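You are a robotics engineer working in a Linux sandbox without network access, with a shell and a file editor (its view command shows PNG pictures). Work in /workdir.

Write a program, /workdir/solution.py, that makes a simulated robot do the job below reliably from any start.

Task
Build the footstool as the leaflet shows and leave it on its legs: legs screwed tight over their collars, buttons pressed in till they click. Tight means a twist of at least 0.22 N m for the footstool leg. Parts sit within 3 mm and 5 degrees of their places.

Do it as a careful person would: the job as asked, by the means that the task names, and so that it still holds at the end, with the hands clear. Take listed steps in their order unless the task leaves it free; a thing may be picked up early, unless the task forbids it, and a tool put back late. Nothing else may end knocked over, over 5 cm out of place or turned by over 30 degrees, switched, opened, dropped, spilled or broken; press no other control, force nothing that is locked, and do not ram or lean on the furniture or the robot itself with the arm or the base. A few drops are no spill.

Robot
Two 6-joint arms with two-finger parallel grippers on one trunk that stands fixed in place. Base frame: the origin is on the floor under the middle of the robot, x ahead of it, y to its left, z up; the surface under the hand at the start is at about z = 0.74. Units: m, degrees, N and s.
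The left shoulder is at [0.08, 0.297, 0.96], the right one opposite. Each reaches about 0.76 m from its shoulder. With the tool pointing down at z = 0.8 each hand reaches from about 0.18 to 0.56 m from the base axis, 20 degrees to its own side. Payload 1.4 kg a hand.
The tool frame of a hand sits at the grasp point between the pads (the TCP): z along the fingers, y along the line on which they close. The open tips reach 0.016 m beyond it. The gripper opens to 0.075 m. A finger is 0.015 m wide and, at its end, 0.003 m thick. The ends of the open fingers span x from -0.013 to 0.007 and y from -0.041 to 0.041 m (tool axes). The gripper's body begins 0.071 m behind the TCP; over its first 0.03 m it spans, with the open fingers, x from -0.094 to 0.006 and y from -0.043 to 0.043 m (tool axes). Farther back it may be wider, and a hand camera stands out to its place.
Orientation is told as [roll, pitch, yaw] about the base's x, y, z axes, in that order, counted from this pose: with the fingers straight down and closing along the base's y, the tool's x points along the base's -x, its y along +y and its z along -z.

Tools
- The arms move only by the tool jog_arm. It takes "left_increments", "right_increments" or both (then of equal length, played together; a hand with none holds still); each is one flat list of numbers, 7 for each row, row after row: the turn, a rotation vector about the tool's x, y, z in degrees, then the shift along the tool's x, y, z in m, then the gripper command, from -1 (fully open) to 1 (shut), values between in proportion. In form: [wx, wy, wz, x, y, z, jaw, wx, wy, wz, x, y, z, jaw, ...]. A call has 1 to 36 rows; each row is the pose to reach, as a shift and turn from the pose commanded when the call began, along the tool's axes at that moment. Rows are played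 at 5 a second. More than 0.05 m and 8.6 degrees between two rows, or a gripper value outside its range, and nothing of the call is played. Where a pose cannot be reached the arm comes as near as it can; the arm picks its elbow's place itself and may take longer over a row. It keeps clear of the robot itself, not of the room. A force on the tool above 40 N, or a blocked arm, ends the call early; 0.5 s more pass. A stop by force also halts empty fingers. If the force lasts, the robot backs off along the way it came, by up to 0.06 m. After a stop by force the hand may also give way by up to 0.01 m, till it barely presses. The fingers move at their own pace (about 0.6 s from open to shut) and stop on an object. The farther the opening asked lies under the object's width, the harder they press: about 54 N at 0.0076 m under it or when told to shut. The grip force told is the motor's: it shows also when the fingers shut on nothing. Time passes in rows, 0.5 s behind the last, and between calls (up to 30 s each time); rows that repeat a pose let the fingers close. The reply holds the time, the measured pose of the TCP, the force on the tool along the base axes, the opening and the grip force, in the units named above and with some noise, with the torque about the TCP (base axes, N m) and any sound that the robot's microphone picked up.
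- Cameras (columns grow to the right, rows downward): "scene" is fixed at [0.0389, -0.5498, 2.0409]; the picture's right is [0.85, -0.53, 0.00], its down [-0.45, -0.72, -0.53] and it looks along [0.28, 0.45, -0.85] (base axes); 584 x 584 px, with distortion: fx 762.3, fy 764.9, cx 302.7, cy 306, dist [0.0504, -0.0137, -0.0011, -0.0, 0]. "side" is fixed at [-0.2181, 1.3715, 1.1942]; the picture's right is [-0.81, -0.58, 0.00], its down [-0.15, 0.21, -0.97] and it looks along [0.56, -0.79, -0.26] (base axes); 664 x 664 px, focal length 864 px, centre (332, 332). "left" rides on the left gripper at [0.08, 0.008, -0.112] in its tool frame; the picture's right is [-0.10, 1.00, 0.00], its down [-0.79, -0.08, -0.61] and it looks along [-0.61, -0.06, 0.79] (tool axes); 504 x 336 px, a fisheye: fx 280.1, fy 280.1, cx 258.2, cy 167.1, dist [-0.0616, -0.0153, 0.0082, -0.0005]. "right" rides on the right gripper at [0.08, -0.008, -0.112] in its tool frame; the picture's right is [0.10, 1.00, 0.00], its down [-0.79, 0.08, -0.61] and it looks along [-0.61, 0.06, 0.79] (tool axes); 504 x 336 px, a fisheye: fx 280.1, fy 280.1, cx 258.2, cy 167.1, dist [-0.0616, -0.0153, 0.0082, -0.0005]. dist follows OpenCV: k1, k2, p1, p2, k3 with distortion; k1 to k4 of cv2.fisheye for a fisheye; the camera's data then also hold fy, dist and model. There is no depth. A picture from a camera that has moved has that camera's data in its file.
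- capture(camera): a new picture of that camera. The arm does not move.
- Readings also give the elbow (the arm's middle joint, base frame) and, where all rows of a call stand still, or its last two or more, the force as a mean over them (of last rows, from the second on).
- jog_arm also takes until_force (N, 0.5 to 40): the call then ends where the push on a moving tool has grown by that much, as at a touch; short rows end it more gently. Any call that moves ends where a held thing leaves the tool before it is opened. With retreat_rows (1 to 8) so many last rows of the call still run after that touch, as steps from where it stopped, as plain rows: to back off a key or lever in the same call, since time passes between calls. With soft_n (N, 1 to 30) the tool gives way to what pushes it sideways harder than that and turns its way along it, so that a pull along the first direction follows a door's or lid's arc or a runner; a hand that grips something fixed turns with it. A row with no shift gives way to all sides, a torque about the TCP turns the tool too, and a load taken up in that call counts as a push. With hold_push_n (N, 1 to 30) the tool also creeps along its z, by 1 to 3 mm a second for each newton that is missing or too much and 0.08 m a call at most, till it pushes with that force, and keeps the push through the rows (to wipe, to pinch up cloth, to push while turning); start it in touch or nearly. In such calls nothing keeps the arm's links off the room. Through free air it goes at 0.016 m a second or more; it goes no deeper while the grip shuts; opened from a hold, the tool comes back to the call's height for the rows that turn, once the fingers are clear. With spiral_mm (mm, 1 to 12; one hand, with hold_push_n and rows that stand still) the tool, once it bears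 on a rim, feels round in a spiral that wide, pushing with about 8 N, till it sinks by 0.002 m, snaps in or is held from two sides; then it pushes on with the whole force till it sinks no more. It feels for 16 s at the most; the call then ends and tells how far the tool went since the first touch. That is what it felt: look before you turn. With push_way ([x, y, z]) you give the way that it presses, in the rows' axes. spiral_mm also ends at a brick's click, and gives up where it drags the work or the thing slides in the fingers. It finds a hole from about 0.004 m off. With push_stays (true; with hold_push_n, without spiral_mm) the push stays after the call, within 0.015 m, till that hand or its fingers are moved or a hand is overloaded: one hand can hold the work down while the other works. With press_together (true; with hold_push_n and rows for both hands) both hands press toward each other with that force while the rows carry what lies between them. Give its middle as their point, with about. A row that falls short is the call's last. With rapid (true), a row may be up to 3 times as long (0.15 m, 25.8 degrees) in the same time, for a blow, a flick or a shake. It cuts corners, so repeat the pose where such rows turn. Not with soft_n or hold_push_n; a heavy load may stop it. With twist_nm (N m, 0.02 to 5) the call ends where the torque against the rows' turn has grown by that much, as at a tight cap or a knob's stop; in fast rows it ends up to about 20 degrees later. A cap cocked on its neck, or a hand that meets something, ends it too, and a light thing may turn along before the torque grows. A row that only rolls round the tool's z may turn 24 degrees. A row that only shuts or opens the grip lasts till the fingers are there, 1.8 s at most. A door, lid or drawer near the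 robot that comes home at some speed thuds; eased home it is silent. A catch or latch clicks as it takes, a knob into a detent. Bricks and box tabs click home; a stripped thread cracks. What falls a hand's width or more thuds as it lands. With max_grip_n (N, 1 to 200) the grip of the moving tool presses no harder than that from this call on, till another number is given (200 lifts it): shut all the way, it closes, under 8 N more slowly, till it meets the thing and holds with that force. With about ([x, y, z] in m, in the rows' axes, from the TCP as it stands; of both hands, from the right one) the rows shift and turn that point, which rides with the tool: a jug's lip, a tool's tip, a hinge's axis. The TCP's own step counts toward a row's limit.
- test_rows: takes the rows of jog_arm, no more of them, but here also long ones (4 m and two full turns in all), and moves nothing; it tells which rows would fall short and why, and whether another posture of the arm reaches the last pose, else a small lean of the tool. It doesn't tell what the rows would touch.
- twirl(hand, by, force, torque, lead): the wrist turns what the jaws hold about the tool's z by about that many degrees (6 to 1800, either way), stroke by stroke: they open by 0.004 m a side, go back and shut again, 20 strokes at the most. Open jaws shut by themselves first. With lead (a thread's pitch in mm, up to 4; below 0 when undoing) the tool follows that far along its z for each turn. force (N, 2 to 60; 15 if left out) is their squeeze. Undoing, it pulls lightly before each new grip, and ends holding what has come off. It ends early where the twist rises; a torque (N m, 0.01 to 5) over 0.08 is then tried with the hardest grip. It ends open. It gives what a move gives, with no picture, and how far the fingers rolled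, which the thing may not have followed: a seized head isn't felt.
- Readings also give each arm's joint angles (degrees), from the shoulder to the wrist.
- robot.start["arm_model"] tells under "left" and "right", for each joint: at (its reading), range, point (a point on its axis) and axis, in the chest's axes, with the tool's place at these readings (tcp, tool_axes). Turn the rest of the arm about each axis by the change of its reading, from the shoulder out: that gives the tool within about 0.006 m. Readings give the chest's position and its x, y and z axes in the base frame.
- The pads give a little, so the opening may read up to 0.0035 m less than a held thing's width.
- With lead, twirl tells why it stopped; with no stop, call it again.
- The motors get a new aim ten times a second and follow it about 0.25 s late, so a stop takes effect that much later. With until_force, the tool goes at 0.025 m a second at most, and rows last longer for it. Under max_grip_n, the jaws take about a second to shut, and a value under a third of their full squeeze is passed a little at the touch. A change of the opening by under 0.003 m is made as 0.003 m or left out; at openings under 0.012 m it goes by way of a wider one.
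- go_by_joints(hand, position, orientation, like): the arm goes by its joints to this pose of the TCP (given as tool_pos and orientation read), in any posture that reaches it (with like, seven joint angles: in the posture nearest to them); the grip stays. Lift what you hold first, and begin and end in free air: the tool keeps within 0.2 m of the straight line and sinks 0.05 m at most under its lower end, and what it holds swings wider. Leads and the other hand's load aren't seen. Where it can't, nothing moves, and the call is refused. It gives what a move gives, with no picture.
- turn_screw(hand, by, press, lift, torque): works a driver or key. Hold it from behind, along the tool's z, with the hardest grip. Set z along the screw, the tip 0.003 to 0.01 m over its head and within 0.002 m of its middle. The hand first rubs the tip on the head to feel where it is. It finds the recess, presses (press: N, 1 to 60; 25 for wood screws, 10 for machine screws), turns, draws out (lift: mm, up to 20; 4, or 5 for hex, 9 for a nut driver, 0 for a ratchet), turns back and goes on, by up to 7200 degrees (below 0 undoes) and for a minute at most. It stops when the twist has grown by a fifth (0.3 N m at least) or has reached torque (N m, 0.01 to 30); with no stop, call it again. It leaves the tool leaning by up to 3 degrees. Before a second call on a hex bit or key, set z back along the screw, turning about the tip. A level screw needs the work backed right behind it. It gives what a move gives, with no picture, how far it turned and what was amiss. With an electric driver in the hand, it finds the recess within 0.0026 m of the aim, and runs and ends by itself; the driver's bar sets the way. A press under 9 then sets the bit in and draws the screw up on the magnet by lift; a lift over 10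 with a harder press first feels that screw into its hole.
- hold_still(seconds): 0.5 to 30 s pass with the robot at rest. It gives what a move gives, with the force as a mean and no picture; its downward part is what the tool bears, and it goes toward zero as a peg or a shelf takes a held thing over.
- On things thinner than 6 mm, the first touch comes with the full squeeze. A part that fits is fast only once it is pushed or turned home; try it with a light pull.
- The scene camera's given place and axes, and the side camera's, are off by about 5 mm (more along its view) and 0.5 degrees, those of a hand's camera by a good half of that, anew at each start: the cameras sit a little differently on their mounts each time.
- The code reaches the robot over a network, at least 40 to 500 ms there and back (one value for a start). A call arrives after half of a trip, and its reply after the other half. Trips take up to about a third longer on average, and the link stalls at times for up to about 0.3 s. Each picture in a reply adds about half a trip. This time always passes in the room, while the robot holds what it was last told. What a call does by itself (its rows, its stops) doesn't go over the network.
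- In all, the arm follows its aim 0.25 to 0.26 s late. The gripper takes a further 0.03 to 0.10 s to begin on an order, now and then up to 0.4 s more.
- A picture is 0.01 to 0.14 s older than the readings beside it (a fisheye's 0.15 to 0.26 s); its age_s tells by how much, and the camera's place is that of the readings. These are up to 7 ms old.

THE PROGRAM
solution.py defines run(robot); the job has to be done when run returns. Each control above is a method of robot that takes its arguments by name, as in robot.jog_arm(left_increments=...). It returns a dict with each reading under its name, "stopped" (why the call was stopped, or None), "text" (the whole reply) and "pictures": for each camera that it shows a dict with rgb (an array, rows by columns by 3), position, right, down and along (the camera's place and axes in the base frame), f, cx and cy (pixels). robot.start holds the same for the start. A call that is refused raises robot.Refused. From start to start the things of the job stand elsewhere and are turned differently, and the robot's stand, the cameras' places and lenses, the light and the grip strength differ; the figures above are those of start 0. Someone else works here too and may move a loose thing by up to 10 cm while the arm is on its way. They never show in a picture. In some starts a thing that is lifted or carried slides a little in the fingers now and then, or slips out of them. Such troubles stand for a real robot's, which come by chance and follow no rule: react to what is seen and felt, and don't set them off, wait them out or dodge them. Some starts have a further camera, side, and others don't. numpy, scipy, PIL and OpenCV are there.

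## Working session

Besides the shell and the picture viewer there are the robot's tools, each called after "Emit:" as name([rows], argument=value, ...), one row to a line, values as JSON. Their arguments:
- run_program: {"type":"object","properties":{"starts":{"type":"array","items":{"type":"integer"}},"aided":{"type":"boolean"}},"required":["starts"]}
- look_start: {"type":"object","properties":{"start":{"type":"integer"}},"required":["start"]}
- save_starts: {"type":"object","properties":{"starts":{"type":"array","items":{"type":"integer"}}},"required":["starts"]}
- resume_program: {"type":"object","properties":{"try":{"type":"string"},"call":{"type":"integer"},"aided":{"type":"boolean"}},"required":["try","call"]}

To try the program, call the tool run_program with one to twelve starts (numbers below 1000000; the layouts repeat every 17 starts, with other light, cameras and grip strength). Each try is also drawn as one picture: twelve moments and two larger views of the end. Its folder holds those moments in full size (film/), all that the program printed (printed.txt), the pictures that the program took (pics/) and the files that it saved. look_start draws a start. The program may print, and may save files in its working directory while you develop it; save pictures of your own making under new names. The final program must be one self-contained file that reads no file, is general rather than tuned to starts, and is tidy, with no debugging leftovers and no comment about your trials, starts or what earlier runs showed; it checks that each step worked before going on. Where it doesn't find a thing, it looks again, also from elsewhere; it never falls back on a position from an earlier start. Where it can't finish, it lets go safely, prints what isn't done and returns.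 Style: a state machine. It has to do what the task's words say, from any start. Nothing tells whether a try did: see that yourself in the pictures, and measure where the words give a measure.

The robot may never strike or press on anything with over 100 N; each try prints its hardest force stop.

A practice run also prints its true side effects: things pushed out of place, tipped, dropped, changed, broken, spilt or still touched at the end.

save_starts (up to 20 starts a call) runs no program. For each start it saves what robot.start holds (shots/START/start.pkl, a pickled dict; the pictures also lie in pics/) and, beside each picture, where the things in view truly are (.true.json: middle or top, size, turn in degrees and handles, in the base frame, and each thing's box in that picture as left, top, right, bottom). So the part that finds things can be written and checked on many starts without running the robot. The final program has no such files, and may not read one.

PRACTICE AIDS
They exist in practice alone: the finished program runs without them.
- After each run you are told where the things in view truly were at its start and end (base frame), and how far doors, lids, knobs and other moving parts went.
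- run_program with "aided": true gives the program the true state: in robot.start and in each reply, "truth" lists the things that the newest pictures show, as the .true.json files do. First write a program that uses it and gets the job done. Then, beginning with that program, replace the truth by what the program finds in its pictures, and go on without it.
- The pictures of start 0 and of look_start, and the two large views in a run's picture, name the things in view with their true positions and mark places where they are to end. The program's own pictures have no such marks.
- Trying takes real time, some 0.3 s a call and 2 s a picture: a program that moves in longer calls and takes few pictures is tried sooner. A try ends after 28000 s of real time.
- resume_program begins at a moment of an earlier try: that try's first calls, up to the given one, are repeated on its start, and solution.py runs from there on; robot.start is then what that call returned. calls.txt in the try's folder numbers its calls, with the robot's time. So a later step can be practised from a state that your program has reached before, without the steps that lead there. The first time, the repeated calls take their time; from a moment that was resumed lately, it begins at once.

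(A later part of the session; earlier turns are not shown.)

```bash
cd /workdir/dev; cat src/50_plan.py src/55_scout.py
```

```text
# ---------------------------------------------------------------- keeping clear

# Balls that fill the robot's parts, in mm: x, y, z, radius. A finger's y counts from its inner face.
FINGER_BALLS = np.array([
    [-5.5, 1.7, -14.4, 1.7], [0, 1.7, -14.4, 1.7], [5.5, 1.7, -14.4, 1.7], [-5, 2.5, -4, 2.5], [3, 2.5, -4, 2.5],
    [11, 2.5, -4, 2.5], [-4, 3.3, 5, 3.3], [7, 3.3, 5, 3.3], [18, 3.3, 5, 3.3], [-3, 4.5, 16, 4.5],
    [11, 4.5, 16, 4.5], [25, 4.5, 16, 4.5], [0, 7, 29, 7], [15, 7, 29, 7], [30, 7, 29, 7],
    [3, 10, 44, 10], [21, 10, 44, 10], [40, 10, 46, 10], [4, 13, 61, 13], [27, 13, 62, 13],
    [50, 13, 63, 13], [70, 10, 66, 10], [87, 7, 69, 7]]) * MM
HAND_BALLS = np.vstack([
    np.c_[grid([8, 44, 80], [-30, 0, 30], [86]), np.full(9, 17)],
    [[44, 0, 120, 38], [44, 0, 166, 42], [-5, 0, 128, 12], [-28, 0, 126, 10], [-50, 0, 124, 10],
     [-70, 0, 122, 12], [-87, 8, 120, 19], [-87, -8, 120, 19]]]) * MM
LINK_BALLS = (
    (1, np.array([[0, 0, z, 50] for z in (70, 135, 200, 264)]) * MM),
    (2, np.array([[x, 0, 60, 42] for x in (20, 65, 110, 155, 200, 245)]) * MM),
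    (3, np.array([[62, 0, -74, 40], [40, 0, -30, 35]]) * MM))
LINK_COUNT = sum(len(balls) for _, balls in LINK_BALLS)
PLATFORM = Shape("platform", None, [block([-0.3, 0.172], both(0.45), [0.8, 0.92])], [np.zeros((0, 10))])
FAR = 0.06


def arm_balls(arm, postures, opening):
    """Middles of the balls that fill the arm, for each posture, and their radii; fingers first."""
    T, places, _, links = chain(arm.side, postures)
    finger = FINGER_BALLS + [0, opening / 2, 0, 0]
    groups = [(T[:, :3, :3], T[:, :3, 3], np.vstack([finger, finger * [1, -1, 1, 1], HAND_BALLS]))]
    groups += [(links[:, j], places[:, j], balls) for j, balls in LINK_BALLS]
    middles = [balls[:, :3] @ R.transpose(0, 2, 1) + p[:, None] for R, p, balls in groups]
    return carry(arm.errors.stand(), np.hstack(middles)), np.concatenate([g[2][:, 3] for g in groups])


def room_around(middles, radii, bodies):
    """For each set of balls, how near it comes to any of the bodies; FAR at most."""
    room = np.full(middles.shape[:2], FAR)
    radii = np.broadcast_to(radii, room.shape)
    low, high = middles.min(1) - radii.max() - FAR, middles.max(1) + radii.max() + FAR
    for shape, T in bodies:
        corners = carry(T, shape.corners)
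        least, most = corners.min(0), corners.max(0)
        sets = np.flatnonzero(np.all((low < most) & (high > least), 1))
        if len(sets):
            apart = np.maximum(least - middles[sets], middles[sets] - most).max(-1) - radii[sets]
            i, j = np.nonzero(apart < room[sets])
            i = sets[i]
            room[i, j] = np.minimum(room[i, j], shape.distance(carry(inv(T), middles[i, j])) - radii[i, j])
    return room.min(1)


def ways_off(arm, T):
    """Straight ways by which a hand may leave a pose, the more natural ones first."""
    inward, ahead, back = unit((ROOT[arm.side] - T[:3, 3]) * [1, 1, 0]), T[:3, 0], T[:3, 2]
    return unit(np.array([Z, Z + back, back, Z + inward, back - ahead, back + ahead, 0.2 * Z - ahead]))


class Space:
    """The room that one arm has, with everything else standing still."""

    def __init__(self, world, arm, but=(), alone=False):
        self.arm, self.other = arm, None
        self.bodies = world.bodies(*but, *world.family(arm)) + world.fixtures
        if not alone:
            other = next(a for a in world.arms if a is not arm)
            self.other = arm_balls(other, other.posture[None], other.opening)
        self.load = np.vstack([np.zeros((0, 3))] + [carry(inv(arm.pose) @ part.pose, part.shape.skin)
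                                                    for part in world.family(arm)])

    def room(self, postures, opening, load=True):
        """How near the arm, and what it carries, comes to anything in each posture."""
        reached = self.arm.room(postures) > 1.5 * DEG
        room = np.full(len(postures), -1.0)
        if reached.any():
            middles, radii = arm_balls(self.arm, postures[reached], opening)
            apart = middles[..., 2] - TABLE
            if load and len(self.load):
                T = self.arm.hand_at(postures[reached])
                points = self.load @ T[:, :3, :3].transpose(0, 2, 1) + T[:, None, :3, 3]
                own = [(cdist(a, b[-LINK_COUNT:]) - radii[-LINK_COUNT:]).min(1) for a, b in zip(points, middles)]
                apart = np.hstack([apart, np.minimum(points[..., 2] - TABLE, np.add(own, 0.017))])
                middles, radii = np.hstack([middles, points]), np.r_[radii, np.zeros(len(self.load))]
            if self.other:
                between = cdist(middles.reshape(-1, 3), self.other[0][0]) - self.other[1] - 0.015
                apart = np.minimum(apart, between.min(1).reshape(apart.shape))
            room[reached] = np.minimum(room_around(middles, radii, self.bodies), (apart - radii).min(1))
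        return room

    def way_off(self, T, by, opening):
        """The pose this far from a given one whose straight way leaves the most room."""
        ways = by * ways_off(self.arm, T)
        rooms = [self.room(self.arm.reach(shifted(T, np.linspace(0.2, 1, 5)[:, None] * way)), opening) for way in ways]
        best = np.argmax([room.min() + 0.2 * room.mean() - 0.7 * MM * i for i, room in enumerate(rooms)])
        if rooms[best].min() > -1:
            return shifted(T, ways[best])
        return self.way_off(T, by / 2, opening) if by > 0.015 else T

    def passable(self, a, b, opening, ends):
        """Whether the way by the joints keeps its distance; less is asked near the route's ends."""
        postures = np.linspace(a, b, int(np.abs(b - a) @ [0.5, 0.4, 0.3, 0.2, 0.15, 0.1] / 0.02) + 3)
        places = forward(self.arm.side, postures)[:, :3, 3]
        asked = np.min([np.minimum(0.022, room - 3 * MM + 0.15 * norm(places - place))
                        for place, room in ends], 0)
        return np.all(self.room(postures, opening) >= asked)

    def route(self, start, goal, opening):
        """Postures that lead to the goal without touching anything."""
        arm = self.arm
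        zero = arm.errors.values[Errors.ZERO]
        start = np.clip(start, JOINT_LOW + zero + 4 * DEG, JOINT_HIGH + zero - 2 * DEG)
        pair = np.array([start, goal])
        ends = list(zip(forward(arm.side, pair)[:, :3, 3], self.room(pair, opening)))
        if self.passable(start, goal, opening, ends):
            return [goal]
        dice = np.random.default_rng(0)
        nodes = start + dice.choice([0, 0, 0.25, 0.5, 0.75, 1, 1], (500, 1)) * (goal - start)
        nodes += dice.uniform(0.1, 1, (500, 1)) * dice.normal([0, -12, -15, 0, 0, 0], [20, 20, 20, 25, 10, 20], (500, 6)) * DEG
        leads = np.vstack([arm.reach(shifted(T, by * ways_off(arm, T)))
                           for T in arm.hand_at(pair) for by in (0.04, 0.08)])
        nodes = np.vstack([pair, leads[self.room(leads, opening) > 0], nodes[self.room(nodes, opening) > 0.026][:120]])
        places = forward(arm.side, nodes)[:, :3, 3] * [1, 1, 1.6]
        lengths = cdist(places, places) + 0.12 * cdist(nodes, nodes) + 0.03
        tested = set()
        for _ in range(500):
            before = dijkstra(lengths, indices=0, return_predecessors=True)[1]
            way = [1]
            while way[0] > 0:
                way.insert(0, before[way[0]])
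            if way[0] < 0:
                break
            for a, b in zip(way, way[1:]):
                if (a, b) not in tested and not self.passable(nodes[a], nodes[b], opening, ends):
                    lengths[a, b] = lengths[b, a] = 0
                    break
                tested.add((a, b))
            else:
                return list(nodes[way[1:]])
        raise Trouble(f"the {arm.side} arm finds no free way")


# ---------------------------------------------------------------- looking around

# Hand poses from which the whole table is seen: x, y, z, roll, pitch, yaw.
LOOKOUTS = {
    "right": [(0.32, -0.12, 0.97, 0, 0, 15), (0.42, -0.02, 0.95, -10, -5, 80), (0.5, -0.16, 0.96, 8, -25, 15),
              (0.42, -0.1, 0.96, 14, 5, -65), (0.4, -0.33, 0.97, 6, -3, -90), (0.25, -0.35, 0.98, 5, 8, 0),
              (0.42, -0.45, 0.96, -12, 5, 75), (0.49, -0.27, 0.95, -22, 0, 90)],
    "left": [(0.32, 0.08, 0.97, 0, 0, -25), (0.4, 0, 0.95, 8, 0, -85), (0.49, 0.1, 0.96, -8, -25, -35),
             (0.41, 0.36, 0.98, 12, 8, -95), (0.25, 0.33, 0.98, -5, 8, -5), (0.43, 0.16, 0.96, -14, 5, 70),
             (0.4, 0.46, 0.98, -8, -5, 85), (0.28, 0.58, 0.98, 12, 0, 10)]}
PARKED = {side: np.array([70 * sign, -10, 22, -20, 0, 0]) * DEG for side, sign in SIDE.items()}
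ALL_ROUND = rz(np.arange(0, 360, 15) * DEG)
NUDGED = np.r_[MM, MM, 0, 0, 0, 0.5 * DEG]
SLID = np.r_[[MM] * 3, [2 * DEG] * 3]


def lookouts(arm):
    return [pose(row[:3], Rotation.from_euler("xyz", row[3:], degrees=True).as_matrix())
            for row in LOOKOUTS[arm.side]]


def stiff(arm, T):
    """A cost for hand poses near the joints' limits; infinite out of reach."""
    room = arm.room(arm.reach(T))
    return np.where(room > 1.6 * DEG, np.exp(-np.abs(room) / (10 * DEG)) + 6 * ramp(room, 6 * DEG, 0), np.inf)


class Scout:
    """Moves the hands about and keeps the world up to date with what their cameras show."""

    def __init__(self, robot):
        self.arms = [Arm(robot, side) for side in LOOKOUTS]
        self.world = World(self.arms)
        self.dice = np.random.default_rng(0)
        self.last_known = []

    def survey(self):
        """Look over the table from well above it; learn the arms' errors and find the parts."""
        world, views = self.world, []
        self.arms[1].swing(PARKED[self.arms[1].side], jaw=OPEN)
        for arm in self.arms:
            own = []
            for T in lookouts(arm):
                arm.swing(inverse(arm.side, T), jaw=OPEN)
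                own.append(arm.look())
            arm.swing(PARKED[arm.side])
            find_mount(arm, own)
            world.enter(arm.errors)
            views += own
        calibrate(world.belief, views)
        search = Search(world, views)
        search.find_table()
        for shapes in ((FRAME, RACK), (FRAME, RACK, PAD, SLAT, LEG)):
            search.find(*shapes, least=0.62)
            for view in views:
                world.observe(view)
        search.find_fixtures()
        search.find_all()

    def look(self, arm, *wanted):
        """Take a picture. Tells whether it shows the wanted parts, if need be a little off their places."""
        world = self.world
        self.view = arm.look()
        before = keep_view(self, arm)  # DEV
        for holder in self.arms:
            if holder.held:
                world.doubt(holder.held, 0.25 * SLID)
        world.observe(self.view)
        for part in wanted:
            if part in self.view.missed:
                world.doubt(part, 5 * (NUDGED if part.bearer is None else SLID))
                world.match(self.view, part)
        log_view(self, arm, before)  # DEV
        return self.view.seen.issuperset(wanted)

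    def park(self, arm):
        if norm(arm.posture - PARKED[arm.side]) > 12 * DEG:
            self.go(arm, PARKED[arm.side])

    def go(self, arm, posture, opening=None, **options):
        if arm.room(posture) <= 1.5 * DEG:
            raise Trouble(f"the {arm.side} arm cannot reach its goal")
        route = Space(self.world, arm).route(arm.posture, posture, max(arm.opening, opening or 0))
        arm.swing(*route, jaw=opening, **options)

    def travel(self, arm, T, opening=None, **options):
        """Take a hand to a pose by a free way; the other arm, if idle, gets out of the way first."""
        for other in self.arms:
            if other is not arm and not other.held:
                self.park(other)
        self.go(arm, arm.reach(T), opening, **options)

    def rise(self, arm, by):
        arm.glide(Space(self.world, arm).way_off(arm.pose, by, arm.opening))

    def vantage(self, point, distance, earlier=()):
        """A hand and a free pose from which its camera sees a point, unlike the earlier poses."""
        R = np.vstack([ALL_ROUND @ ry(pitch * DEG) for pitch in (10, -10, -30, -45, -60)])
        T = pose(point + distance * R[:, :, 2], R)
        costs = 1.5 * lean(T) ** 2 + 0.2 * self.dice.random(len(T))
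        for other in earlier:
            costs += 2 * ramp(norm((T - other) @ [-0.08, 0, 0.112, 1]), 0.16, 0)
        options = []
        for arm in (arm for arm in self.arms if not arm.held):
            postures = arm.reach(T)
            free = Space(self.world, arm, alone=not any(a.held for a in self.arms)).room(postures, OPEN) > 0.03
            total = np.where(free, costs + stiff(arm, T) + 0.25 * norm(postures - arm.posture), np.inf)
            options.append((total.min(), arm, T[total.argmin()]))
        cost, arm, T = min(options, key=lambda option: option[0])
        if not np.isfinite(cost):
            raise Trouble(f"no hand can look at {np.round(point, 2)}")
        return arm, T

    def lose(self, part):
        print("lost sight of the", part)
        self.last_known.append(part.place * [1, 1, 0] + TABLE * Z)
        self.world.remove(part)

    def search_poses(self):
        """Where to look from: round the places where things were lost, then over the whole table."""
        for point in self.last_known[::-1]:
            earlier = []
            for _ in range(3):
                arm, T = self.vantage(point, 0.22, earlier)
                earlier.append(T)
                yield arm, T
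        for arm in self.arms:
            for T in lookouts(arm):
                T = moved(T, self.dice.normal(0, 1, 6) * [0.02, 0.03, 0, 0.05, 0.05, 0.1])
                if Space(self.world, arm, alone=True).room(arm.reach(T[None]), OPEN)[0] > 0.03:
                    yield arm, T

    def search(self, *shapes):
        """Look until no part of these shapes is missing, or there is nowhere left to look from."""
        views = []
        for arm, T in self.search_poses():
            self.travel(arm, T, OPEN)
            self.look(arm)
            views.append(self.view)
            if len(views) > 1:
                Search(self.world, views[-5:]).find_all()
            if not any(map(self.world.missing, shapes)):
                break
        self.last_known = []
```

```bash
cd /workdir/dev; cat src/60_handle.py
```

```text
# ---------------------------------------------------------------- taking hold and letting go

class Grasps:
    """Ways to hold a part: hand poses in its frame, a row for each way, a column for each like turn of it."""

    def __init__(self, turns, opening, squeeze, mass, lift, centre=np.zeros(3), sides=None):
        self.turns, self.opening, self.squeeze = pose(R=turns), opening, squeeze
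        self.weight, self.lift, self.centre, self.sides = -9.81 * mass * Z, lift, centre, sides
        self.poses = np.zeros((0, len(turns), 4, 4))
        self.widths = self.costs = self.fitting_costs = np.zeros(0)

    def add(self, T, width, cost=0.0, fitting_cost=0.0):
        self.poses = np.vstack([self.poses, [self.turns @ T]])
        self.widths, self.costs = np.r_[self.widths, width], np.r_[self.costs, cost]
        self.fitting_costs = np.r_[self.fitting_costs, fitting_cost]

    def nip(self, width, level, pitches, by_tips=True, at=np.eye(4), cost=0.0, fitting_cost=0.0):
        """Nip at a level, or with the fingers' lowest corner on it, tilted about the closing line."""
        for pitch in np.array(pitches) * DEG:
            rise = by_tips * 0.007 * (np.cos(pitch) + abs(np.sin(pitch)))
            self.add(at @ pose((level + rise) * Z - ry(pitch) @ NIP, ry(pitch)), width,
                     cost + pitch ** 2 + max(pitch, 0), fitting_cost + 4 * ramp(abs(pitch), 28 * DEG, 55 * DEG))
        return self

    def way_back(self, T, hands):
        """Hands come at a part at this pose from above, or else from the side of it that they lie on."""
        if self.sides is None:
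            return Z
        sides = self.sides @ T[:3, :3].T
        return sides[(hands[..., :3, 2] @ sides.T).argmax(-1)]

    def cramped(self, space, T, hands):
        """A cost for hand poses near the joints' limits or other things on the way there; infinite if barred."""
        arm, flat = space.arm, hands.reshape(-1, 4, 4)
        stages = [shifted(flat, 4 * MM * Z + off * self.way_back(T, flat)) for off in (0, self.lift - 4 * MM)]
        costs = stiff(arm, stages[0]) + np.maximum(stiff(arm, stages[1]), stiff(arm, shifted(flat, 0.035 * Z)))
        costs += 20 * flat[:, 2, 1] ** 2 * (self.sides is None)
        for stage in stages:
            some = np.isfinite(costs)
            room = space.room(arm.reach(stage[some]), self.opening, load=False)
            costs[some] += np.where(room > 1.5 * MM, 4 * ramp(room, 5 * MM, 0), np.inf)
        return costs.reshape(hands.shape[:-2])


def rail_grasps():
    """The stool is held across a long rail: from its top, or from below by a hand that leans out between the legs."""
    grasps = Grasps(END_FOR_END, 0.06, 200, 1.0, 0.045, -0.028 * Z, np.array([Z, -Z]))
    for R in END_FOR_END:
        grasps.nip(0.04, -0.016, (20, 0, -20, -35, -45), at=pose(0.08 * Y, R))
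        grasps.nip(0.045, -0.016, (0, -20, -28, -35, -42), at=pose(0.08 * Y, rx(-17 * DEG) @ R))
        for pitch, aside in ((10, -0.025), (0, -0.01), (-10, 0), (-20, -0.02), (-30, -0.02), (-38, -0.02)):
            grasps.nip(0.045, 0.002, [pitch], at=pose(0.08 * Y, rx(204 * DEG) @ R) @ pose(aside * X))
    return grasps


def edge_grasps(depth):
    """The pad is held by an edge, with one finger slid this deep into the gap that its dowels leave."""
    grasps = Grasps(END_FOR_END, OPEN, 200, 0.5, depth + 0.03, sides=np.array([X, -X, Y, -Y]))
    for edge_ in (pose(-0.1495 * X), pose(-0.11 * Y, rz(np.pi / 2))):
        for pitch, slant, roll in grid([-72], np.arange(-42, 43, 6), both(90)):
            R = ry(pitch * DEG) @ rx(slant * DEG) @ rz(roll * DEG)
            tips = grid(both(0.007), [0.0405 * np.sign(roll)], [-0.016]) @ R.T
            place = [depth, 0, -0.0295] - np.r_[tips[:, :2].mean(0), tips[:, 2].min()]
            grasps.add(edge_ @ pose(place, R), 0.05, (slant / 40) ** 2 + 0.7 * (edge_[0, 3] < 0))
    return grasps


END_FOR_END = rz(np.array([0, np.pi]))
PITCHES = (40, 30, 20, 10, 0, -10, -20, -28, -35, -40, -44, -48, -52)
GRASPS = {
    COLLAR: Grasps(ALL_ROUND, 0.056, 30, 0.05, 0.035).nip(0.042, -0.0027, PITCHES),
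    BUTTON: Grasps(ALL_ROUND, 0.04, 25, 0.005, 0.035).nip(0.026, -0.005, PITCHES + (-56,)),
    LEG: Grasps(ALL_ROUND, 0.047, 200, 0.07, 0.05).nip(0.032, 0.003, PITCHES, False)
    .nip(0.028, 0.04, (0, -20, -40, -52, -60, -68, -75), False, cost=0.3, fitting_cost=np.inf)
    .nip(0.027, 0.05, (-80, -86), False, cost=1, fitting_cost=np.inf)
    .nip(0.027, 0.05, (-86,), False, pose(-0.004 * X), cost=3, fitting_cost=np.inf),
    SLAT: Grasps(END_FOR_END, 0.054, 200, 0.04, 0.04).nip(0.04, -0.004, PITCHES),
    FRAME: Grasps(END_FOR_END, 0.06, 200, 0.55, 0.04),
    STOOL: rail_grasps(),
    PAD: edge_grasps(0.021)}
for end in END_FOR_END:
    GRASPS[FRAME].nip(0.04, -0.0105, PITCHES, at=pose(0.08 * Y, rx(np.pi) @ end))
IN_HAND = np.r_[1.5 * MM, 0.7 * MM, 1.5 * MM, 1.2 * DEG, 3 * DEG, 1.2 * DEG]
RELAY_COST = 1.5


class Move(NamedTuple):
    """A part is taken by a hand with a grasp; if it has to be passed on, it is put down at a stop."""
    cost: float
    part: Part = None
    arm: Arm = None
    grasp: np.ndarray = None
    width: float = None
    stop: np.ndarray = None


def cheapest(moves):
    return min(moves, key=lambda move: move.cost, default=Move(np.inf))


class Handler(Scout):
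    """Picks parts up, passes them from hand to hand by way of the table, and puts them in place."""

    def holds(self, part, T, among=None):
        """For each arm, the cost of each grasp of the part, were it at this pose; infinite where among is."""
        grasps, costs = GRASPS[part.shape], {}
        for arm in self.arms:
            space = Space(self.world, arm, [part] + self.world.of(SLAT) * (part.shape is PAD), alone=True)
            space.bodies += [(part.shape, shifted(T, 4 * MM * Z))] * (part.shape in (FRAME, STOOL))
            rows = np.isfinite(grasps.costs if among is None else among[arm].min(1))
            costs[arm] = np.full(grasps.poses.shape[:2], np.inf)
            costs[arm][rows] = grasps.costs[rows, None] / 2 + grasps.cramped(space, T, T @ grasps.poses[rows])
        return costs

    def fits(self, part, T):
        """The same for a part that is to be fitted at this pose."""
        costs = self.holds(part, shifted(T, 0.012 * Z * (part.shape is PAD)))
        return {arm: costs[arm] + GRASPS[part.shape].fitting_costs[:, None] for arm in costs}

    def link(self, part, start, end):
        """The best move between two poses, given the costs of the grasps at each."""
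        moves, grasps = [], GRASPS[part.shape]
        for arm in self.arms:
            costs = start[arm] + end[arm].min(1)[:, None]
            costs = costs + part.mishaps * self.dice.uniform(0.5, 1.5, costs.shape)
            best = np.unravel_index(costs.argmin(), costs.shape)
            moves.append(Move(costs[best], part, arm, grasps.poses[best], grasps.widths[best[0]]))
        return cheapest(moves)

    def free_spots(self, part, arms, shunned=()):
        """Poses in which the part could stand on the table, the roomiest and handiest for these arms first."""
        world = self.world
        spots = CHART[::5, ::5].reshape(-1, 3) + 0.008 * Z
        spots = spots[world.table.distance(spots) < -0.035]
        size = norm(part.shape.corners[:, :2]).max()
        costs = 0.5 * norm(spots - part.place) + ramp(world.table.distance(spots), -0.09, -0.035)
        for shape, T in [*world.bodies(part), *world.fixtures, *shunned]:
            height = carry(T, shape.corners)[:, 2].max() - TABLE
            room = prism(carry(T, shape.corners), 0, 2).distance(spots) - size
            costs += np.where(room > 0.016, 1.5 * ramp(room, 0.045 + 0.4 * min(height, 0.15), 0.01), np.inf)
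        for arm in arms:
            out = norm((spots - ROOT[arm.side])[:, :2])
            costs += np.where(out < 0.67, 3 * ramp(out, 0.42, 0.67) ** 2 + 2 * ramp(out, 0.28, 0.18), np.inf)
        for _ in range(30):
            if not np.isfinite(costs.min()):
                return
            spot = spots[costs.argmin()]
            costs[norm(spots - spot) < 0.04] = np.inf
            yield pose([*spot[:2], TABLE - part.shape.corners[:, 2].min()], rz(heading(part.pose)))

    def plan(self, part, goal):
        """The next move that takes the part toward a pose, directly if that can be done."""
        start, end = self.holds(part, part.pose), self.fits(part, goal)
        moves = [self.link(part, start, end)]
        giver, taker = (min(self.arms, key=lambda arm: costs[arm].min()) for costs in (start, end))
        if moves[0].cost > start[giver].min() + end[taker].min() + RELAY_COST + 1 + part.mishaps:
            for stop in self.free_spots(part, {giver, taker}):
                between = self.holds(part, stop)
                first, second = self.link(part, start, between), self.link(part, between, end)
                if np.isfinite(first.cost + second.cost):
                    moves.append(first._replace(cost=first.cost + second.cost + RELAY_COST, stop=stop))
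                if len(moves) > 3:
                    break
        return cheapest(moves)

    def fetch(self, parts, goal):
        """Get one of these parts into a hand that can take it to the goal. Gives that arm."""
        for _ in range(4):
            parts = sorted(parts, key=lambda part: norm(part.place - goal[:3, 3]) + 0.2 * part.mishaps)
            move = Move(np.inf)
            for part in parts:
                move = cheapest([move, self.plan(part, goal)])
                if move.cost < 7:
                    break
            if not np.isfinite(move.cost):
                self.make_room(parts[0])
                continue
            print("fetch", move.part, move.arm.side, "cost %.1f" % move.cost, "pitch %.0f" % (lean(move.grasp) / DEG), move.stop is not None and move.stop[:3, 3])  # DEV
            self.pick(move)
            if move.stop is None:
                return move.arm
            self.put_down(move.arm, move.stop)
            parts = [move.part]
        raise Trouble(f"no hand can bring the {parts[0]} to its place")

    def shift(self, move):
        print("shift", move.part, move.arm.side, "cost %.1f" % move.cost, "pitch %.0f" % (lean(move.grasp) / DEG), move.stop[:3, 3], "%.0f" % (heading(move.stop) / DEG))  # DEV
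        self.pick(move)
        self.put_down(move.arm, move.stop)

    def make_room(self, part):
        """Move the nearest loose neighbour away from a part that the fingers cannot get at."""
        part.mishaps += 1
        loose = [other for other in self.world.parts
                 if other is not part and other.bearer is None and other.shape.radius < 0.1]
        for other in sorted(loose, key=lambda other: norm((other.place - part.place)[:2]) - other.shape.radius):
            if norm(other.place - part.place) < 0.2 and self.put_aside(other, [obstacle(cone(-1, 1, 0.1, 0.1, part.place))]):
                return
        raise Trouble(f"no hand can get at the {part}")

    def put_aside(self, part, shunned):
        """Move a part to a free spot outside the shunned bodies. Tells whether that could be done."""
        start = self.holds(part, part.pose)
        arm = min(self.arms, key=lambda arm: start[arm].min())
        if np.isfinite(start[arm].min()):
            for stop in self.free_spots(part, [arm], shunned):
                move = self.link(part, start, self.holds(part, stop))
                if np.isfinite(move.cost):
                    self.shift(move._replace(stop=stop))
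                    return True
        return False

    def pick(self, move):
        """Look at the part from close by, go to it, shut the fingers on it and lift it."""
        world, arm, part, grasps = self.world, move.arm, move.part, GRASPS[move.part.shape]
        part.mishaps += 1
        back = grasps.way_back(part.pose, part.pose @ move.grasp)
        self.travel(arm, shifted(part.pose @ move.grasp, grasps.lift * back + 0.012 * (1 - back[2]) * Z), grasps.opening)
        if not self.look(arm, part):
            self.lose(part)
            raise Trouble(f"the {part} is no longer there")
        T = part.pose @ move.grasp
        self.close_in(arm, T, (grasps.lift - 0.022) * back)
        arm.grip(0, max_grip_n=grasps.squeeze)
        print("grip", arm.opening, arm.reply[arm.side + "_grip_force"])  # DEV
        if abs(arm.opening + 1.5 * MM - move.width) > 4.5 * MM:
            world.doubt(part, 4 * NUDGED)
            raise Trouble(f"the fingers missed the {part}")
        aside = (inv(arm.pose) @ T)[1, 3] * arm.pose[:3, 1]
        world.put(part, arm, shifted(part.pose, -aside), np.zeros(6))
        world.belief.forget(part, IN_HAND)
        arm.held, arm.burden_at = part, carry(part.local, grasps.centre)
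        arm.glide(shifted(arm.pose, 0.035 * Z), 0.012 / max(1, norm(grasps.weight) / 3), burden=grasps.weight)
        self.check_hold(arm)
        part.mishaps -= 1

    def close_in(self, arm, T, off):
        """Take the open fingers to a grasp, taking aim once more this far short of it."""
        arm.glide(shifted(T, off))
        if off[2]:
            arm.nudge(NIP, carry(T, NIP), 1.5 * MM)
        else:
            arm.settle(shifted(T, off), 1.2 * MM)
        arm.glide(shifted(arm.pose, arm.miss(T) @ unit(off) * unit(off)), 0.008, free=False)
        if norm(arm.miss(T) @ T[:3, :3] * [1, 0.5, 1]) > 2 * MM:
            arm.glide(T, free=False)
        print("grasp miss", arm.miss(T) / MM)  # DEV

    def check_hold(self, arm, *bearer):
        """See how the part sits in the fingers, where it may have slid, and that its bearer-to-be is there."""
        part, world = arm.held, self.world
        for _ in range(2):
            self.look(arm, part, *bearer)
            if part in self.view.missed:
                swung = arm.pose @ pose(NIP, ry(np.array([0, -14, 14, -30, 30]) * DEG)) @ shifted(part.local, -NIP)
                sunk = np.arange(0, min(0.045, part.shape.radius), 0.008)
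                world.find_again(self.view, part, np.vstack([shifted(swung, -by * Z) for by in sunk]), 3 * SLID)
                print("slid", part in self.view.seen, part.local[:3, 3] / MM, lean(part.pose) / DEG)  # DEV
            if part not in self.view.missed and all(self.view.seen & {one, *world.family(one)} for one in bearer):
                return
        raise Trouble(f"the {part} or its place is not seen as expected")

    def best_turn(self, arm, T):
        """Of the poses in which the held part looks as at this one, the one that the hand reaches best."""
        part, grasps = arm.held, GRASPS[arm.held.shape]
        hands = T @ grasps.turns @ inv(part.local)
        costs = grasps.cramped(Space(self.world, arm, alone=True), T, hands)
        costs += 0.1 * np.nan_to_num(np.abs(arm.reach(hands) - arm.posture)[:, 5])
        if not np.isfinite(costs.min()):
            raise Trouble(f"as it sits in the hand, the {part} cannot be brought to {np.round(T[:3, 3], 3)}")
        return T @ grasps.turns[costs.argmin()]

    def put_down(self, arm, T):
        """Stand the held part on the table."""
        part, T = arm.held, self.best_turn(arm, T)
        self.travel(arm, shifted(T, 0.03 * Z) @ inv(part.local))
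        self.look(arm, part)
        arm.glide(shifted(T, 0.008 * Z) @ inv(part.local))
        self.lower(arm, part.place[2] - T[2, 3] + MM)
        if part.place[2] - T[2, 3] > 1.5 * MM:
            self.lower(arm, part.place[2] - T[2, 3] + MM)
        print("put down", (part.place - T[:3, 3]) / MM, "lean %.1f" % (lean(part.pose) / DEG))  # DEV
        self.release(arm, None, shifted(T, (part.place - T[:3, 3]) * [1, 1, 0]), RESTING)

    def hover(self, arm, bearer, seat, height):
        """Bring the held part's lowest point exactly over its seat, going by what the camera shows."""
        part = arm.held
        T = shifted(bearer.pose @ seat, height * Z) @ inv(part.local)
        arm.glide(T, 0.006)
        arm.settle(T, point=carry(part.local, part.shape.foot))
        self.check_hold(arm, bearer)
        print("in hand", part.local[:3, 3] / MM, "lean %.1f" % (lean(part.pose) / DEG))  # DEV
        arm.nudge(carry(part.local, part.shape.foot), carry(bearer.pose @ seat, part.shape.foot))

    def lower(self, arm, by):
        arm.glide(shifted(arm.pose, -by * Z), 0.003, free=False)

    def feel_in(self, arm, T, rim):
        """Bear lightly on the rim and rub across the hole till the part sinks. Tells whether it has."""
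        part = arm.held
        goal = carry(T, part.shape.foot) + (rim - 6 * MM) * Z
        self.lower(arm, carry(part.pose, part.shape.foot)[2] - goal[2])
        beyond, last = 0.0, np.zeros(3)
        for strokes_left in range(7)[::-1]:
            way = goal - carry(part.pose, part.shape.foot)
            print("  feel", -way / MM, arm.force)  # DEV
            beyond = min(beyond + 2.5 * MM, 0.011) if norm(way - last) < 1.5 * MM else 5 * MM
            if way[2] > -2.5 * MM or norm(way[:2]) > 0.012 or not strokes_left:
                return way[2] > -2.5 * MM and norm(way[:2]) < 5 * MM
            ahead, last = unit((way + self.dice.normal(0, 0.4 * MM, 3)) * [1, 1, 0]), way
            stroke = np.arange(0, norm(way[:2]) + beyond, 1.5 * MM)[:, None] * ahead + way * Z
            arm.follow(arm.reach(shifted(arm.pose, stroke)), free=False)

    def insert(self, arm, bearer, seat, rim, rest=0.0):
        """Lower the held part past a rim this high over its seat, down to where it comes to rest."""
        part = arm.held
        seat = inv(bearer.pose) @ self.best_turn(arm, bearer.pose @ seat)
        self.travel(arm, shifted(bearer.pose @ seat, (rim + 0.02) * Z) @ inv(part.local))
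        self.check_hold(arm, bearer)
        for _ in range(4):
            self.hover(arm, bearer, seat, rim + 3.5 * MM)
            sunk = self.feel_in(arm, bearer.pose @ seat, rim)
            self.world.doubt(bearer.bearer or bearer, 0.5 * NUDGED)
            if sunk:
                self.lower(arm, part.place[2] - (bearer.pose @ seat)[2, 3] - rest)
                print("lowered", gap(bearer.pose @ seat, part.pose) / U6, arm.force)  # DEV
                if part.place[2] - (bearer.pose @ seat)[2, 3] < rim - 4.5 * MM:
                    return shifted(bearer.pose @ seat, rest * Z)
            self.world.doubt(part, SLID)
            arm.glide(shifted(arm.pose, 0.01 * Z))
        raise Trouble(f"the {part} does not go in")

    def release(self, arm, bearer, T, spread):
        """Open the fingers and draw them off; the part stays at this pose, give or take."""
        part, arm.held = arm.held, None
        arm.follow([arm.posture], burden=np.zeros(3), free=False, rest=0)
        self.world.put(part, bearer, T, spread)
        arm.grip(arm.opening + 0.014)
        self.rise(arm, GRASPS[part.shape].lift)
        if not self.look(arm, part) or bearer and norm((part.place - T[:3, 3])[:2]) > 3.5 * MM:
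            self.lose(part)
            raise Trouble(f"the {part} did not stay where it was put")
        print("released", gap(T, part.pose) / U6)  # DEV
```

```bash
cd /workdir/dev; cat src/65_screw.py src/70_turn.py src/90_job.py
```

```text
# ---------------------------------------------------------------- screwing a leg on

class Screwing:
    """Turns a leg down its bolt in strokes, slowly and by feel near the thread's end, then tightens it."""

    OPENING, GRIP, FREE_TURN, TIGHT = 0.044, 30, 1330 * DEG, 0.34

    def __init__(self, handler, leg):
        self.handler, self.world, self.leg = handler, handler.world, leg
        options = []
        yaws = np.arange(-180, 181, 5) * DEG
        for self.arm in handler.arms:
            space = Space(self.world, self.arm, [leg], alone=True)
            for self.pitch in np.array([10, 0, -10, -18, -26, -34, -42, -50, -58]) * DEG:
                postures = self.arm.reach(self.hand(yaws))
                free = (space.room(postures, self.OPENING) > 0.012) & (self.arm.room(postures) > 7 * DEG)
                for run in np.split(np.arange(len(yaws)), np.flatnonzero(~free)):
                    run = yaws[run[free[run]]]
                    if len(run) > 5:
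                        merit = min(run[-1] - run[0], 200 * DEG) + self.pitch
                        options.append((merit, self.arm, self.pitch, run[-1], run[0]))
        if not options:
            raise Trouble(f"no hand can turn the {leg}")
        _, self.arm, self.pitch, self.first, self.last = max(options, key=lambda option: option[0])

    def hand(self, yaw):
        R = rz(yaw) @ ry(self.pitch)
        return pose(carry(self.leg.pose, 0.038 * Z) - R @ NIP, R)

    def yaw(self):
        middle = (self.first + self.last) / 2
        return middle + heading(rz(-middle) @ self.arm.pose[:3, :3] @ ry(-self.pitch))

    def sweep(self, end, step=15 * DEG, **options):
        start = self.yaw()
        count = int(abs(end - start) / step) + 2
        steps = np.minimum(1, np.minimum(np.arange(count) + 1, np.arange(count)[::-1] + 0.7) / 2)
        postures = self.arm.reach(self.hand(start + (end - start) * np.cumsum(steps) / steps.sum()))
        if self.arm.room(postures).min() < 0:
            raise Trouble(f"the {self.leg} has moved out of reach")
        self.arm.follow(postures, rapid=step > 7 * DEG, rest=1, **options)

    def shut(self, squeeze):
        self.arm.grip(0, max_grip_n=squeeze)
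        if not 0.022 < self.arm.opening < 0.034:
            raise Trouble(f"the fingers missed the {self.leg}")

    def twist(self):
        arm = self.arm
        return (arm.torque + cross(arm.pose[:3, 3] - self.leg.place, arm.force))[2]

    def watch(self):
        self.world.doubt(self.leg.bearer, 2 * NUDGED)
        self.world.doubt(self.leg, np.eye(6)[2] * MM)
        if not self.handler.look(self.arm, self.leg.bearer, self.leg) and not self.handler.look(self.arm, self.leg):
            raise Trouble(f"the {self.leg} is not seen on its bolt")

    def run(self):
        arm, leg, middle = self.arm, self.leg, (self.first + self.last) / 2
        print("screw", arm.side, self.pitch / DEG, self.first / DEG, self.last / DEG)  # DEV
        before = leg.bearer.pose  # DEV
        self.handler.travel(arm, Space(self.world, arm).way_off(self.hand(middle), 0.045, self.OPENING), self.OPENING)
        self.watch()
        arm.glide(self.hand(middle))
        while not leg.fast:
            if leg.turned > 2.2 * self.FREE_TURN:
                raise Trouble(f"the {leg} turns without getting tight")
            if self.stroke():
                self.tighten(middle + 10 * DEG)
        print("frame moved", gap(before, leg.bearer.pose) / U6)  # DEV
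        self.handler.rise(arm, 0.045)

    def stroke(self):
        """Go back, grip, turn and let go. Tells whether the turn met resistance."""
        arm, leg = self.arm, self.leg
        self.sweep(self.first)
        arm.settle(self.hand(self.first), 4 * MM)
        m1 = arm.miss(self.hand(self.first)) / MM  # DEV
        self.shut(self.GRIP)
        free_end = max(self.last, self.first - self.FREE_TURN + leg.turned)
        if free_end < self.first - 30 * DEG:
            self.sweep(free_end, free=False)
        if free_end > self.last + 15 * DEG:
            self.sweep(self.last, 5 * DEG, free=False, twist_nm=0.15)
        leg.turned += self.first - self.yaw()
        resisted, astray = arm.reply["stopped"] or self.twist() > 0.25, arm.miss(self.hand(self.yaw()))
        print("stroke %.0f twist %.2f" % (leg.turned / DEG, self.twist()), m1, astray / MM, arm.force, arm.opening)  # DEV
        arm.grip(self.OPENING)
        if norm(astray) > 6 * MM:
            self.watch()
        return resisted

    def tighten(self, yaw):
        """Turn on in small steps with the hardest grip, bearing down so that the frame stays."""
        arm = self.arm
        self.sweep(yaw + 4 * DEG)
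        self.watch()
        arm.glide(self.hand(yaw))
        unloaded, twists = self.twist(), []
        self.shut(200)
        arm.burden_at = NIP
        while len(twists) < 8 and not self.leg.fast:
            yaw -= 3 * DEG
            arm.glide(self.hand(yaw), 0.004, burden=6 * Z, free=False)
            twists.append(self.twist() - unloaded)
            self.leg.fast = len(twists) > 2 and min(twists[-2:]) > self.TIGHT
        arm.follow([arm.posture], burden=np.zeros(3), free=False, rest=0)
        arm.grip(self.OPENING)
        self.watch()
        print("tighten", round(unloaded, 2), np.array(twists), "leg height %.1f" % (self.leg.local[2, 3] / MM + 85.5))  # DEV


# ---------------------------------------------------------------- moving the frame and turning it over

ON_ITS_SIDE = 86.1 * DEG


def least(costs):
    return min(grasps.min() for grasps in costs.values())


def stretch(T, points, side="left"):
    """How far an arm has to reach for these points of a part, for each pose of it."""
    places = points @ np.swapaxes(T[..., :3, :3], -1, -2) + T[..., None, :3, 3]
    return norm((places - ROOT[side])[..., :2])


class Siting:
    """Finds where to set the frame or the stool down next, and how to hold it on the way."""

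    def __init__(self, handler, part):
        self.handler, self.world, self.part = handler, handler.world, part
        self.grasps = GRASPS[part.shape]
        self.start = handler.holds(part, part.pose)
        from_top = np.where(self.grasps.poses[:, :1, 2, 2] > 0, 0, np.inf)
        self.top_only = {arm: from_top + 1.5 * (arm.side == "right") for arm in handler.arms}

    def stands(self, roll):
        """Free poses on the table with this roll, and a cost for how closely each crowds other things."""
        cells, steps = CHART[::4, ::4], 4 * CELL * np.arange(-22, 23)
        taken = np.float64(self.world.table.distance(cells) > 0)
        for shape, T in self.world.bodies(self.part) + self.world.fixtures:
            under = prism(carry(T, shape.corners), 0, 2).distance(cells) < 6 * MM
            taken += under * max(1, 40 / (1 + under.sum()))
        poses, costs = [], []
        for R in rz(np.arange(0, 360 if roll % np.pi else 180, 7.5) * DEG) @ rx(roll):
            corners = self.part.shape.corners @ R.T
            apart = prism(corners, -1, 1).distance(grid(steps, steps, [0])).reshape(len(steps), -1)
            cost = cv2.filter2D(taken, -1, 100.0 * (apart < 0.012) + 0.01 * ramp(apart, 0.06, 0.015))[::2, ::2]
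            poses.append(pose(cells[::2, ::2][cost < 3] - corners[:, 2].min() * Z, R))
            costs.append(cost[cost < 3])
        return np.vstack(poses), np.concatenate(costs)

    def reach_costs(self, poses, start):
        """For each pose, what the best grasp costs by the joints' limits alone, on top of these costs."""
        costs = np.full(len(poses), np.inf)
        for arm in self.handler.arms:
            for hands, cost in zip(self.grasps.poses, start[arm].min(1) + self.grasps.costs / 2):
                for T in (poses @ hand for hand in hands if np.isfinite(cost)):
                    if np.any(T[:, 2, 3] > poses[:, 2, 3] - 0.04):
                        costs = np.minimum(costs, cost + 2 * stiff(arm, shifted(T, 0.02 * Z)))
        return costs

    def choose(self, poses, costs, outlook, count):
        """Weigh so many unlike poses, the likeliest first. Gives the best move for which there is a way."""
        moves, costs = [], costs + self.reach_costs(poses, self.start)
        for _ in range(4 * count):
            if len(moves) < count and np.isfinite(costs).any():
                T = poses[costs.argmin()]
                move = self.handler.link(self.part, self.start, self.handler.holds(self.part, T, self.start))
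                if np.isfinite(move.cost):
                    move = move._replace(cost=move.cost + costs.min() / 2 + outlook(T), stop=T)
                moves += [move] * bool(np.isfinite(move.cost))
                costs[norm((poses - T) @ [0.2, 0, 0, 1]) + norm((poses - T) @ [-0.2, 0, 0, 1]) < 0.06] = np.inf
        self.moves = moves  # DEV
        return next(filter(self.has_way, sorted(moves, key=lambda move: move.cost)[:8]), Move(np.inf))

    def has_way(self, move):
        space = Space(self.world, move.arm, [self.part], alone=True)
        space.load = carry(inv(move.grasp), self.part.shape.skin)
        ends = move.stop @ self.grasps.turns @ move.grasp
        ends = np.array([self.part.pose @ move.grasp, ends[self.grasps.cramped(space, move.stop, ends).argmin()]])
        try:
            space.route(*move.arm.reach(shifted(ends, 0.033 * Z)), move.width)
        except Trouble:
            return False
        return True

    def for_screwing(self):
        """A move of the bare frame that brings its bolts within easy reach, if that is worth it."""
        def strain(T):
            out = stretch(T, BOLTS)
            return np.sum(1.5 * ramp(out, 0.44, 0.6) + 2 * ramp(out, 0.3, 0.2), -1)

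        poses, costs = self.stands(np.pi)
        move = self.choose(poses, costs + strain(poses), strain, 5)
        return move if move.cost + 0.3 < strain(self.part.pose) else None

    def on_its_side(self):
        """A move that lays the stool on its side, so that a hand gets at its top."""
        def from_top(T):
            costs = self.handler.holds(self.part, T, self.top_only)
            return least({arm: 2 * costs[arm] + self.top_only[arm] for arm in costs})

        poses, costs = self.stands(ON_ITS_SIDE)
        move = self.choose(poses, costs + self.reach_costs(poses, self.top_only), from_top, 40)
        return move if np.isfinite(move.cost) else None

    def on_its_legs(self):
        """A move that stands the stool where the rest of the job is easiest, if that is worth it."""
        self.start = {arm: costs + self.top_only[arm] for arm, costs in self.start.items()}
        as_it_is = self.rest_of_job(self.part.pose) if lean(self.part.pose) < 3 * DEG else np.inf
        if as_it_is < 7:
            return None
        poses, costs = self.stands(0.0)
        move = self.choose(poses, costs + self.buttoning(poses), self.rest_of_job, 50)
        return move if move.cost + 1.5 < as_it_is else None

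    def buttoning(self, T):
        """A cost for poses of the stool with far-off button holes, or with buttons close by its legs."""
        out = np.minimum(stretch(T, PAD.holes), stretch(T, PAD.holes, "right") + 0.03)
        buttons = np.array([button.pose[:, 3] for button in self.world.of(BUTTON)]).reshape(-1, 4)
        beside = (np.abs(inv(T) @ buttons.T)[..., :2, :] - [[0.15], [0.11]]).max(-2)
        return (np.sum(0.6 * ramp(out, 0.46, 0.6) + 5 * ramp(out, 0.6, 0.64) + ramp(out, 0.27, 0.2), -1)
                + np.sum(3 * ramp(beside, 0.1, 0.02) ** 2, -1))

    def rest_of_job(self, T):
        """What it costs to fit the remaining parts with the stool at this pose."""
        handler, total = self.handler, self.buttoning(T)
        now, self.part.local = self.part.local, T
        self.detail = [total]  # DEV
        for shape, detour in ((SLAT, RELAY_COST), (PAD, 5)):
            for part in [part for part in self.world.of(shape) if part.bearer is None]:
                start = handler.holds(part, part.pose)
                total += np.mean([min(handler.link(part, start, end).cost, min(least(start), 8) + min(least(end), 30) + detour)
                                  for end in (handler.fits(part, T @ seat) for seat in SEATS[shape])])
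                self.detail.append(total)  # DEV
        self.part.local = now
        return total


# ---------------------------------------------------------------- the job

SEATED = np.r_[[0.6 * MM] * 3, [0.6 * DEG] * 3]


class Job(Handler):
    """The state machine. Each state does one step, checks it, and names the state that comes next."""

    PATIENCE = 8

    def run(self, state="survey"):
        setbacks = 0
        while state != "done":
            checkpoint(self, state)  # DEV
            try:
                if setbacks:
                    self.recover()
                if state != "survey":
                    self.take_stock()
                state, setbacks = getattr(self, "state_" + state)(), 0
            except (Trouble, self.arms[0].robot.Refused) as trouble:
                print(f"{state}: {trouble}")
                setbacks += 1
                if setbacks > self.PATIENCE:
                    return

    @property
    def frame(self):
        return (self.world.of(FRAME) + self.world.of(STOOL))[0]

    def loose(self, shape):
        """The parts of a shape that are still to be fitted; they are searched for if none is known."""
        if all(part.bearer for part in self.world.of(shape)):
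            self.search(shape)
        parts = [part for part in self.world.of(shape) if part.bearer is None]
        if not parts:
            raise Trouble(f"no further {shape.name} is to be seen")
        return parts

    def fitted(self, shape):
        return [part for part in self.world.of(shape) if isinstance(part.bearer, Part)]

    def open_seat(self, shape, bearer):
        """The farthest seat for this shape that is still empty."""
        empty = [seat for seat in SEATS[shape]
                 if all(norm(part.local[:3, 3] - seat[:3, 3]) > 0.02 for part in self.fitted(shape))]
        return max(empty, default=None,
                   key=lambda seat: min(norm((bearer.pose @ seat)[:3, 3] - root) for root in ROOT.values()))

    def recover(self):
        """Empty the hands and draw them off."""
        for arm in self.arms:
            part = arm.held
            if part and arm.opening < 0.012:
                arm.held, arm.burden = None, np.zeros(3)
                self.lose(part)
            elif part:
                part.mishaps += 1
                self.rise(arm, 0.02)
                for spot in self.free_spots(part, [arm]):
                    try:
                        self.best_turn(arm, spot)
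                    except Trouble:
                        continue
                    self.put_down(arm, spot)
                    break
            if Space(self.world, arm).room(arm.posture[None], arm.opening)[0] < 0.015:
                arm.follow([arm.posture], burden=np.zeros(3), free=False, rest=0)
                arm.grip(max(arm.jaw, arm.opening + 0.01))
                self.rise(arm, 0.05)

    def take_stock(self):
        """Find again whatever has not been where it was expected."""
        for part in [part for part in self.world.parts if part.misses > 1 and part.bearer is None]:
            if part.shape is not FRAME:
                self.lose(part)
        if self.last_known:
            self.search(*KIT)

    def state_survey(self):
        self.survey()
        self.loose(FRAME)
        return "clear_bench"

    def state_clear_bench(self):
        """Make room round the frame: the slats wait on the pad, the buttons farther off."""
        world, frame, pad = self.world, self.frame, self.loose(PAD)[0]
        bench = [obstacle(cone(-1, 1, 0.24, 0.24, frame.place))]
        for button in world.of(BUTTON):
            on_collar = any(norm((button.place - collar.place)[:2]) < 0.036 for collar in world.of(COLLAR))
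            if (on_collar or norm(button.place - frame.place) < 0.24) and self.put_aside(button, bench):
                return "clear_bench"
        for slat in world.of(SLAT):
            if slat.place[2] < pad.place[2] and self.lay_on(pad, slat):
                return "clear_bench"
        move = Siting(self, frame).for_screwing()
        if move:
            self.shift(move)
        return "collars"

    def lay_on(self, pad, slat):
        """Lay a slat on the pad, well away from the frame. Tells whether that could be done."""
        start, moves = self.holds(slat, slat.pose), []
        lengthwise = pose(grid([-0.05, 0, 0.05], [-0.075, 0, 0.075], [0.029]), rz(np.pi / 2))
        for stop in pad.pose @ np.vstack([lengthwise, pose(grid(np.linspace(-0.1, 0.1, 6), [0], [0.029]))]):
            if room_around(carry(stop, SLAT.skin)[None], np.zeros(1), self.world.bodies(pad, slat))[0] > 0.02:
                move = self.link(slat, start, self.holds(slat, stop))
                crowding = 5 * ramp(norm(stop[:3, 3] - self.frame.place), 0.38, 0.2)
                moves.append(move._replace(cost=move.cost + crowding, stop=stop))
        move = cheapest(moves)
        if np.isfinite(move.cost):
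            self.shift(move)
        return np.isfinite(move.cost)

    def state_collars(self):
        frame = self.frame
        seat = self.open_seat(COLLAR, frame)
        if seat is None:
            return "legs"
        arm = self.fetch(self.loose(COLLAR), frame.pose @ seat)
        self.release(arm, frame, self.insert(arm, frame, seat, 0.0195), SEATED)
        return "collars"

    def state_legs(self):
        frame = self.frame
        for leg in self.fitted(LEG):
            if not leg.fast:
                Screwing(self, leg).run()
                return "legs"
        seat = self.open_seat(LEG, frame)
        if seat is None:
            self.world.unite(frame, STOOL)
            return "turn_over"
        arm = self.fetch(self.loose(LEG), frame.pose @ seat)
        self.release(arm, frame, self.insert(arm, frame, seat, 0.012, 4.5 * MM), SEATED)
        return "legs"

    def state_turn_over(self):
        siting, upright = Siting(self, self.frame), lean(self.frame.pose) < 3 * DEG
        move = siting.on_its_legs()
        if upright and not move:
            print("rest", siting.rest_of_job(self.frame.pose), np.diff(siting.detail, prepend=0))  # DEV
            return "slats"
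        move = move or Siting(self, self.frame).on_its_side()
        if not move:
            raise Trouble("there is no room to turn the stool over")
        self.shift(move)
        return "turn_over"

    def state_slats(self):
        stool = self.frame
        seat = self.open_seat(SLAT, stool)
        if seat is None:
            return "pad"
        arm = self.fetch(self.loose(SLAT), stool.pose @ seat)
        self.release(arm, stool, self.insert(arm, stool, seat, 0.012), SEATED)
        return "slats"

    def state_pad(self):
        return "done"


def run(robot):
    Job(robot).run()
```

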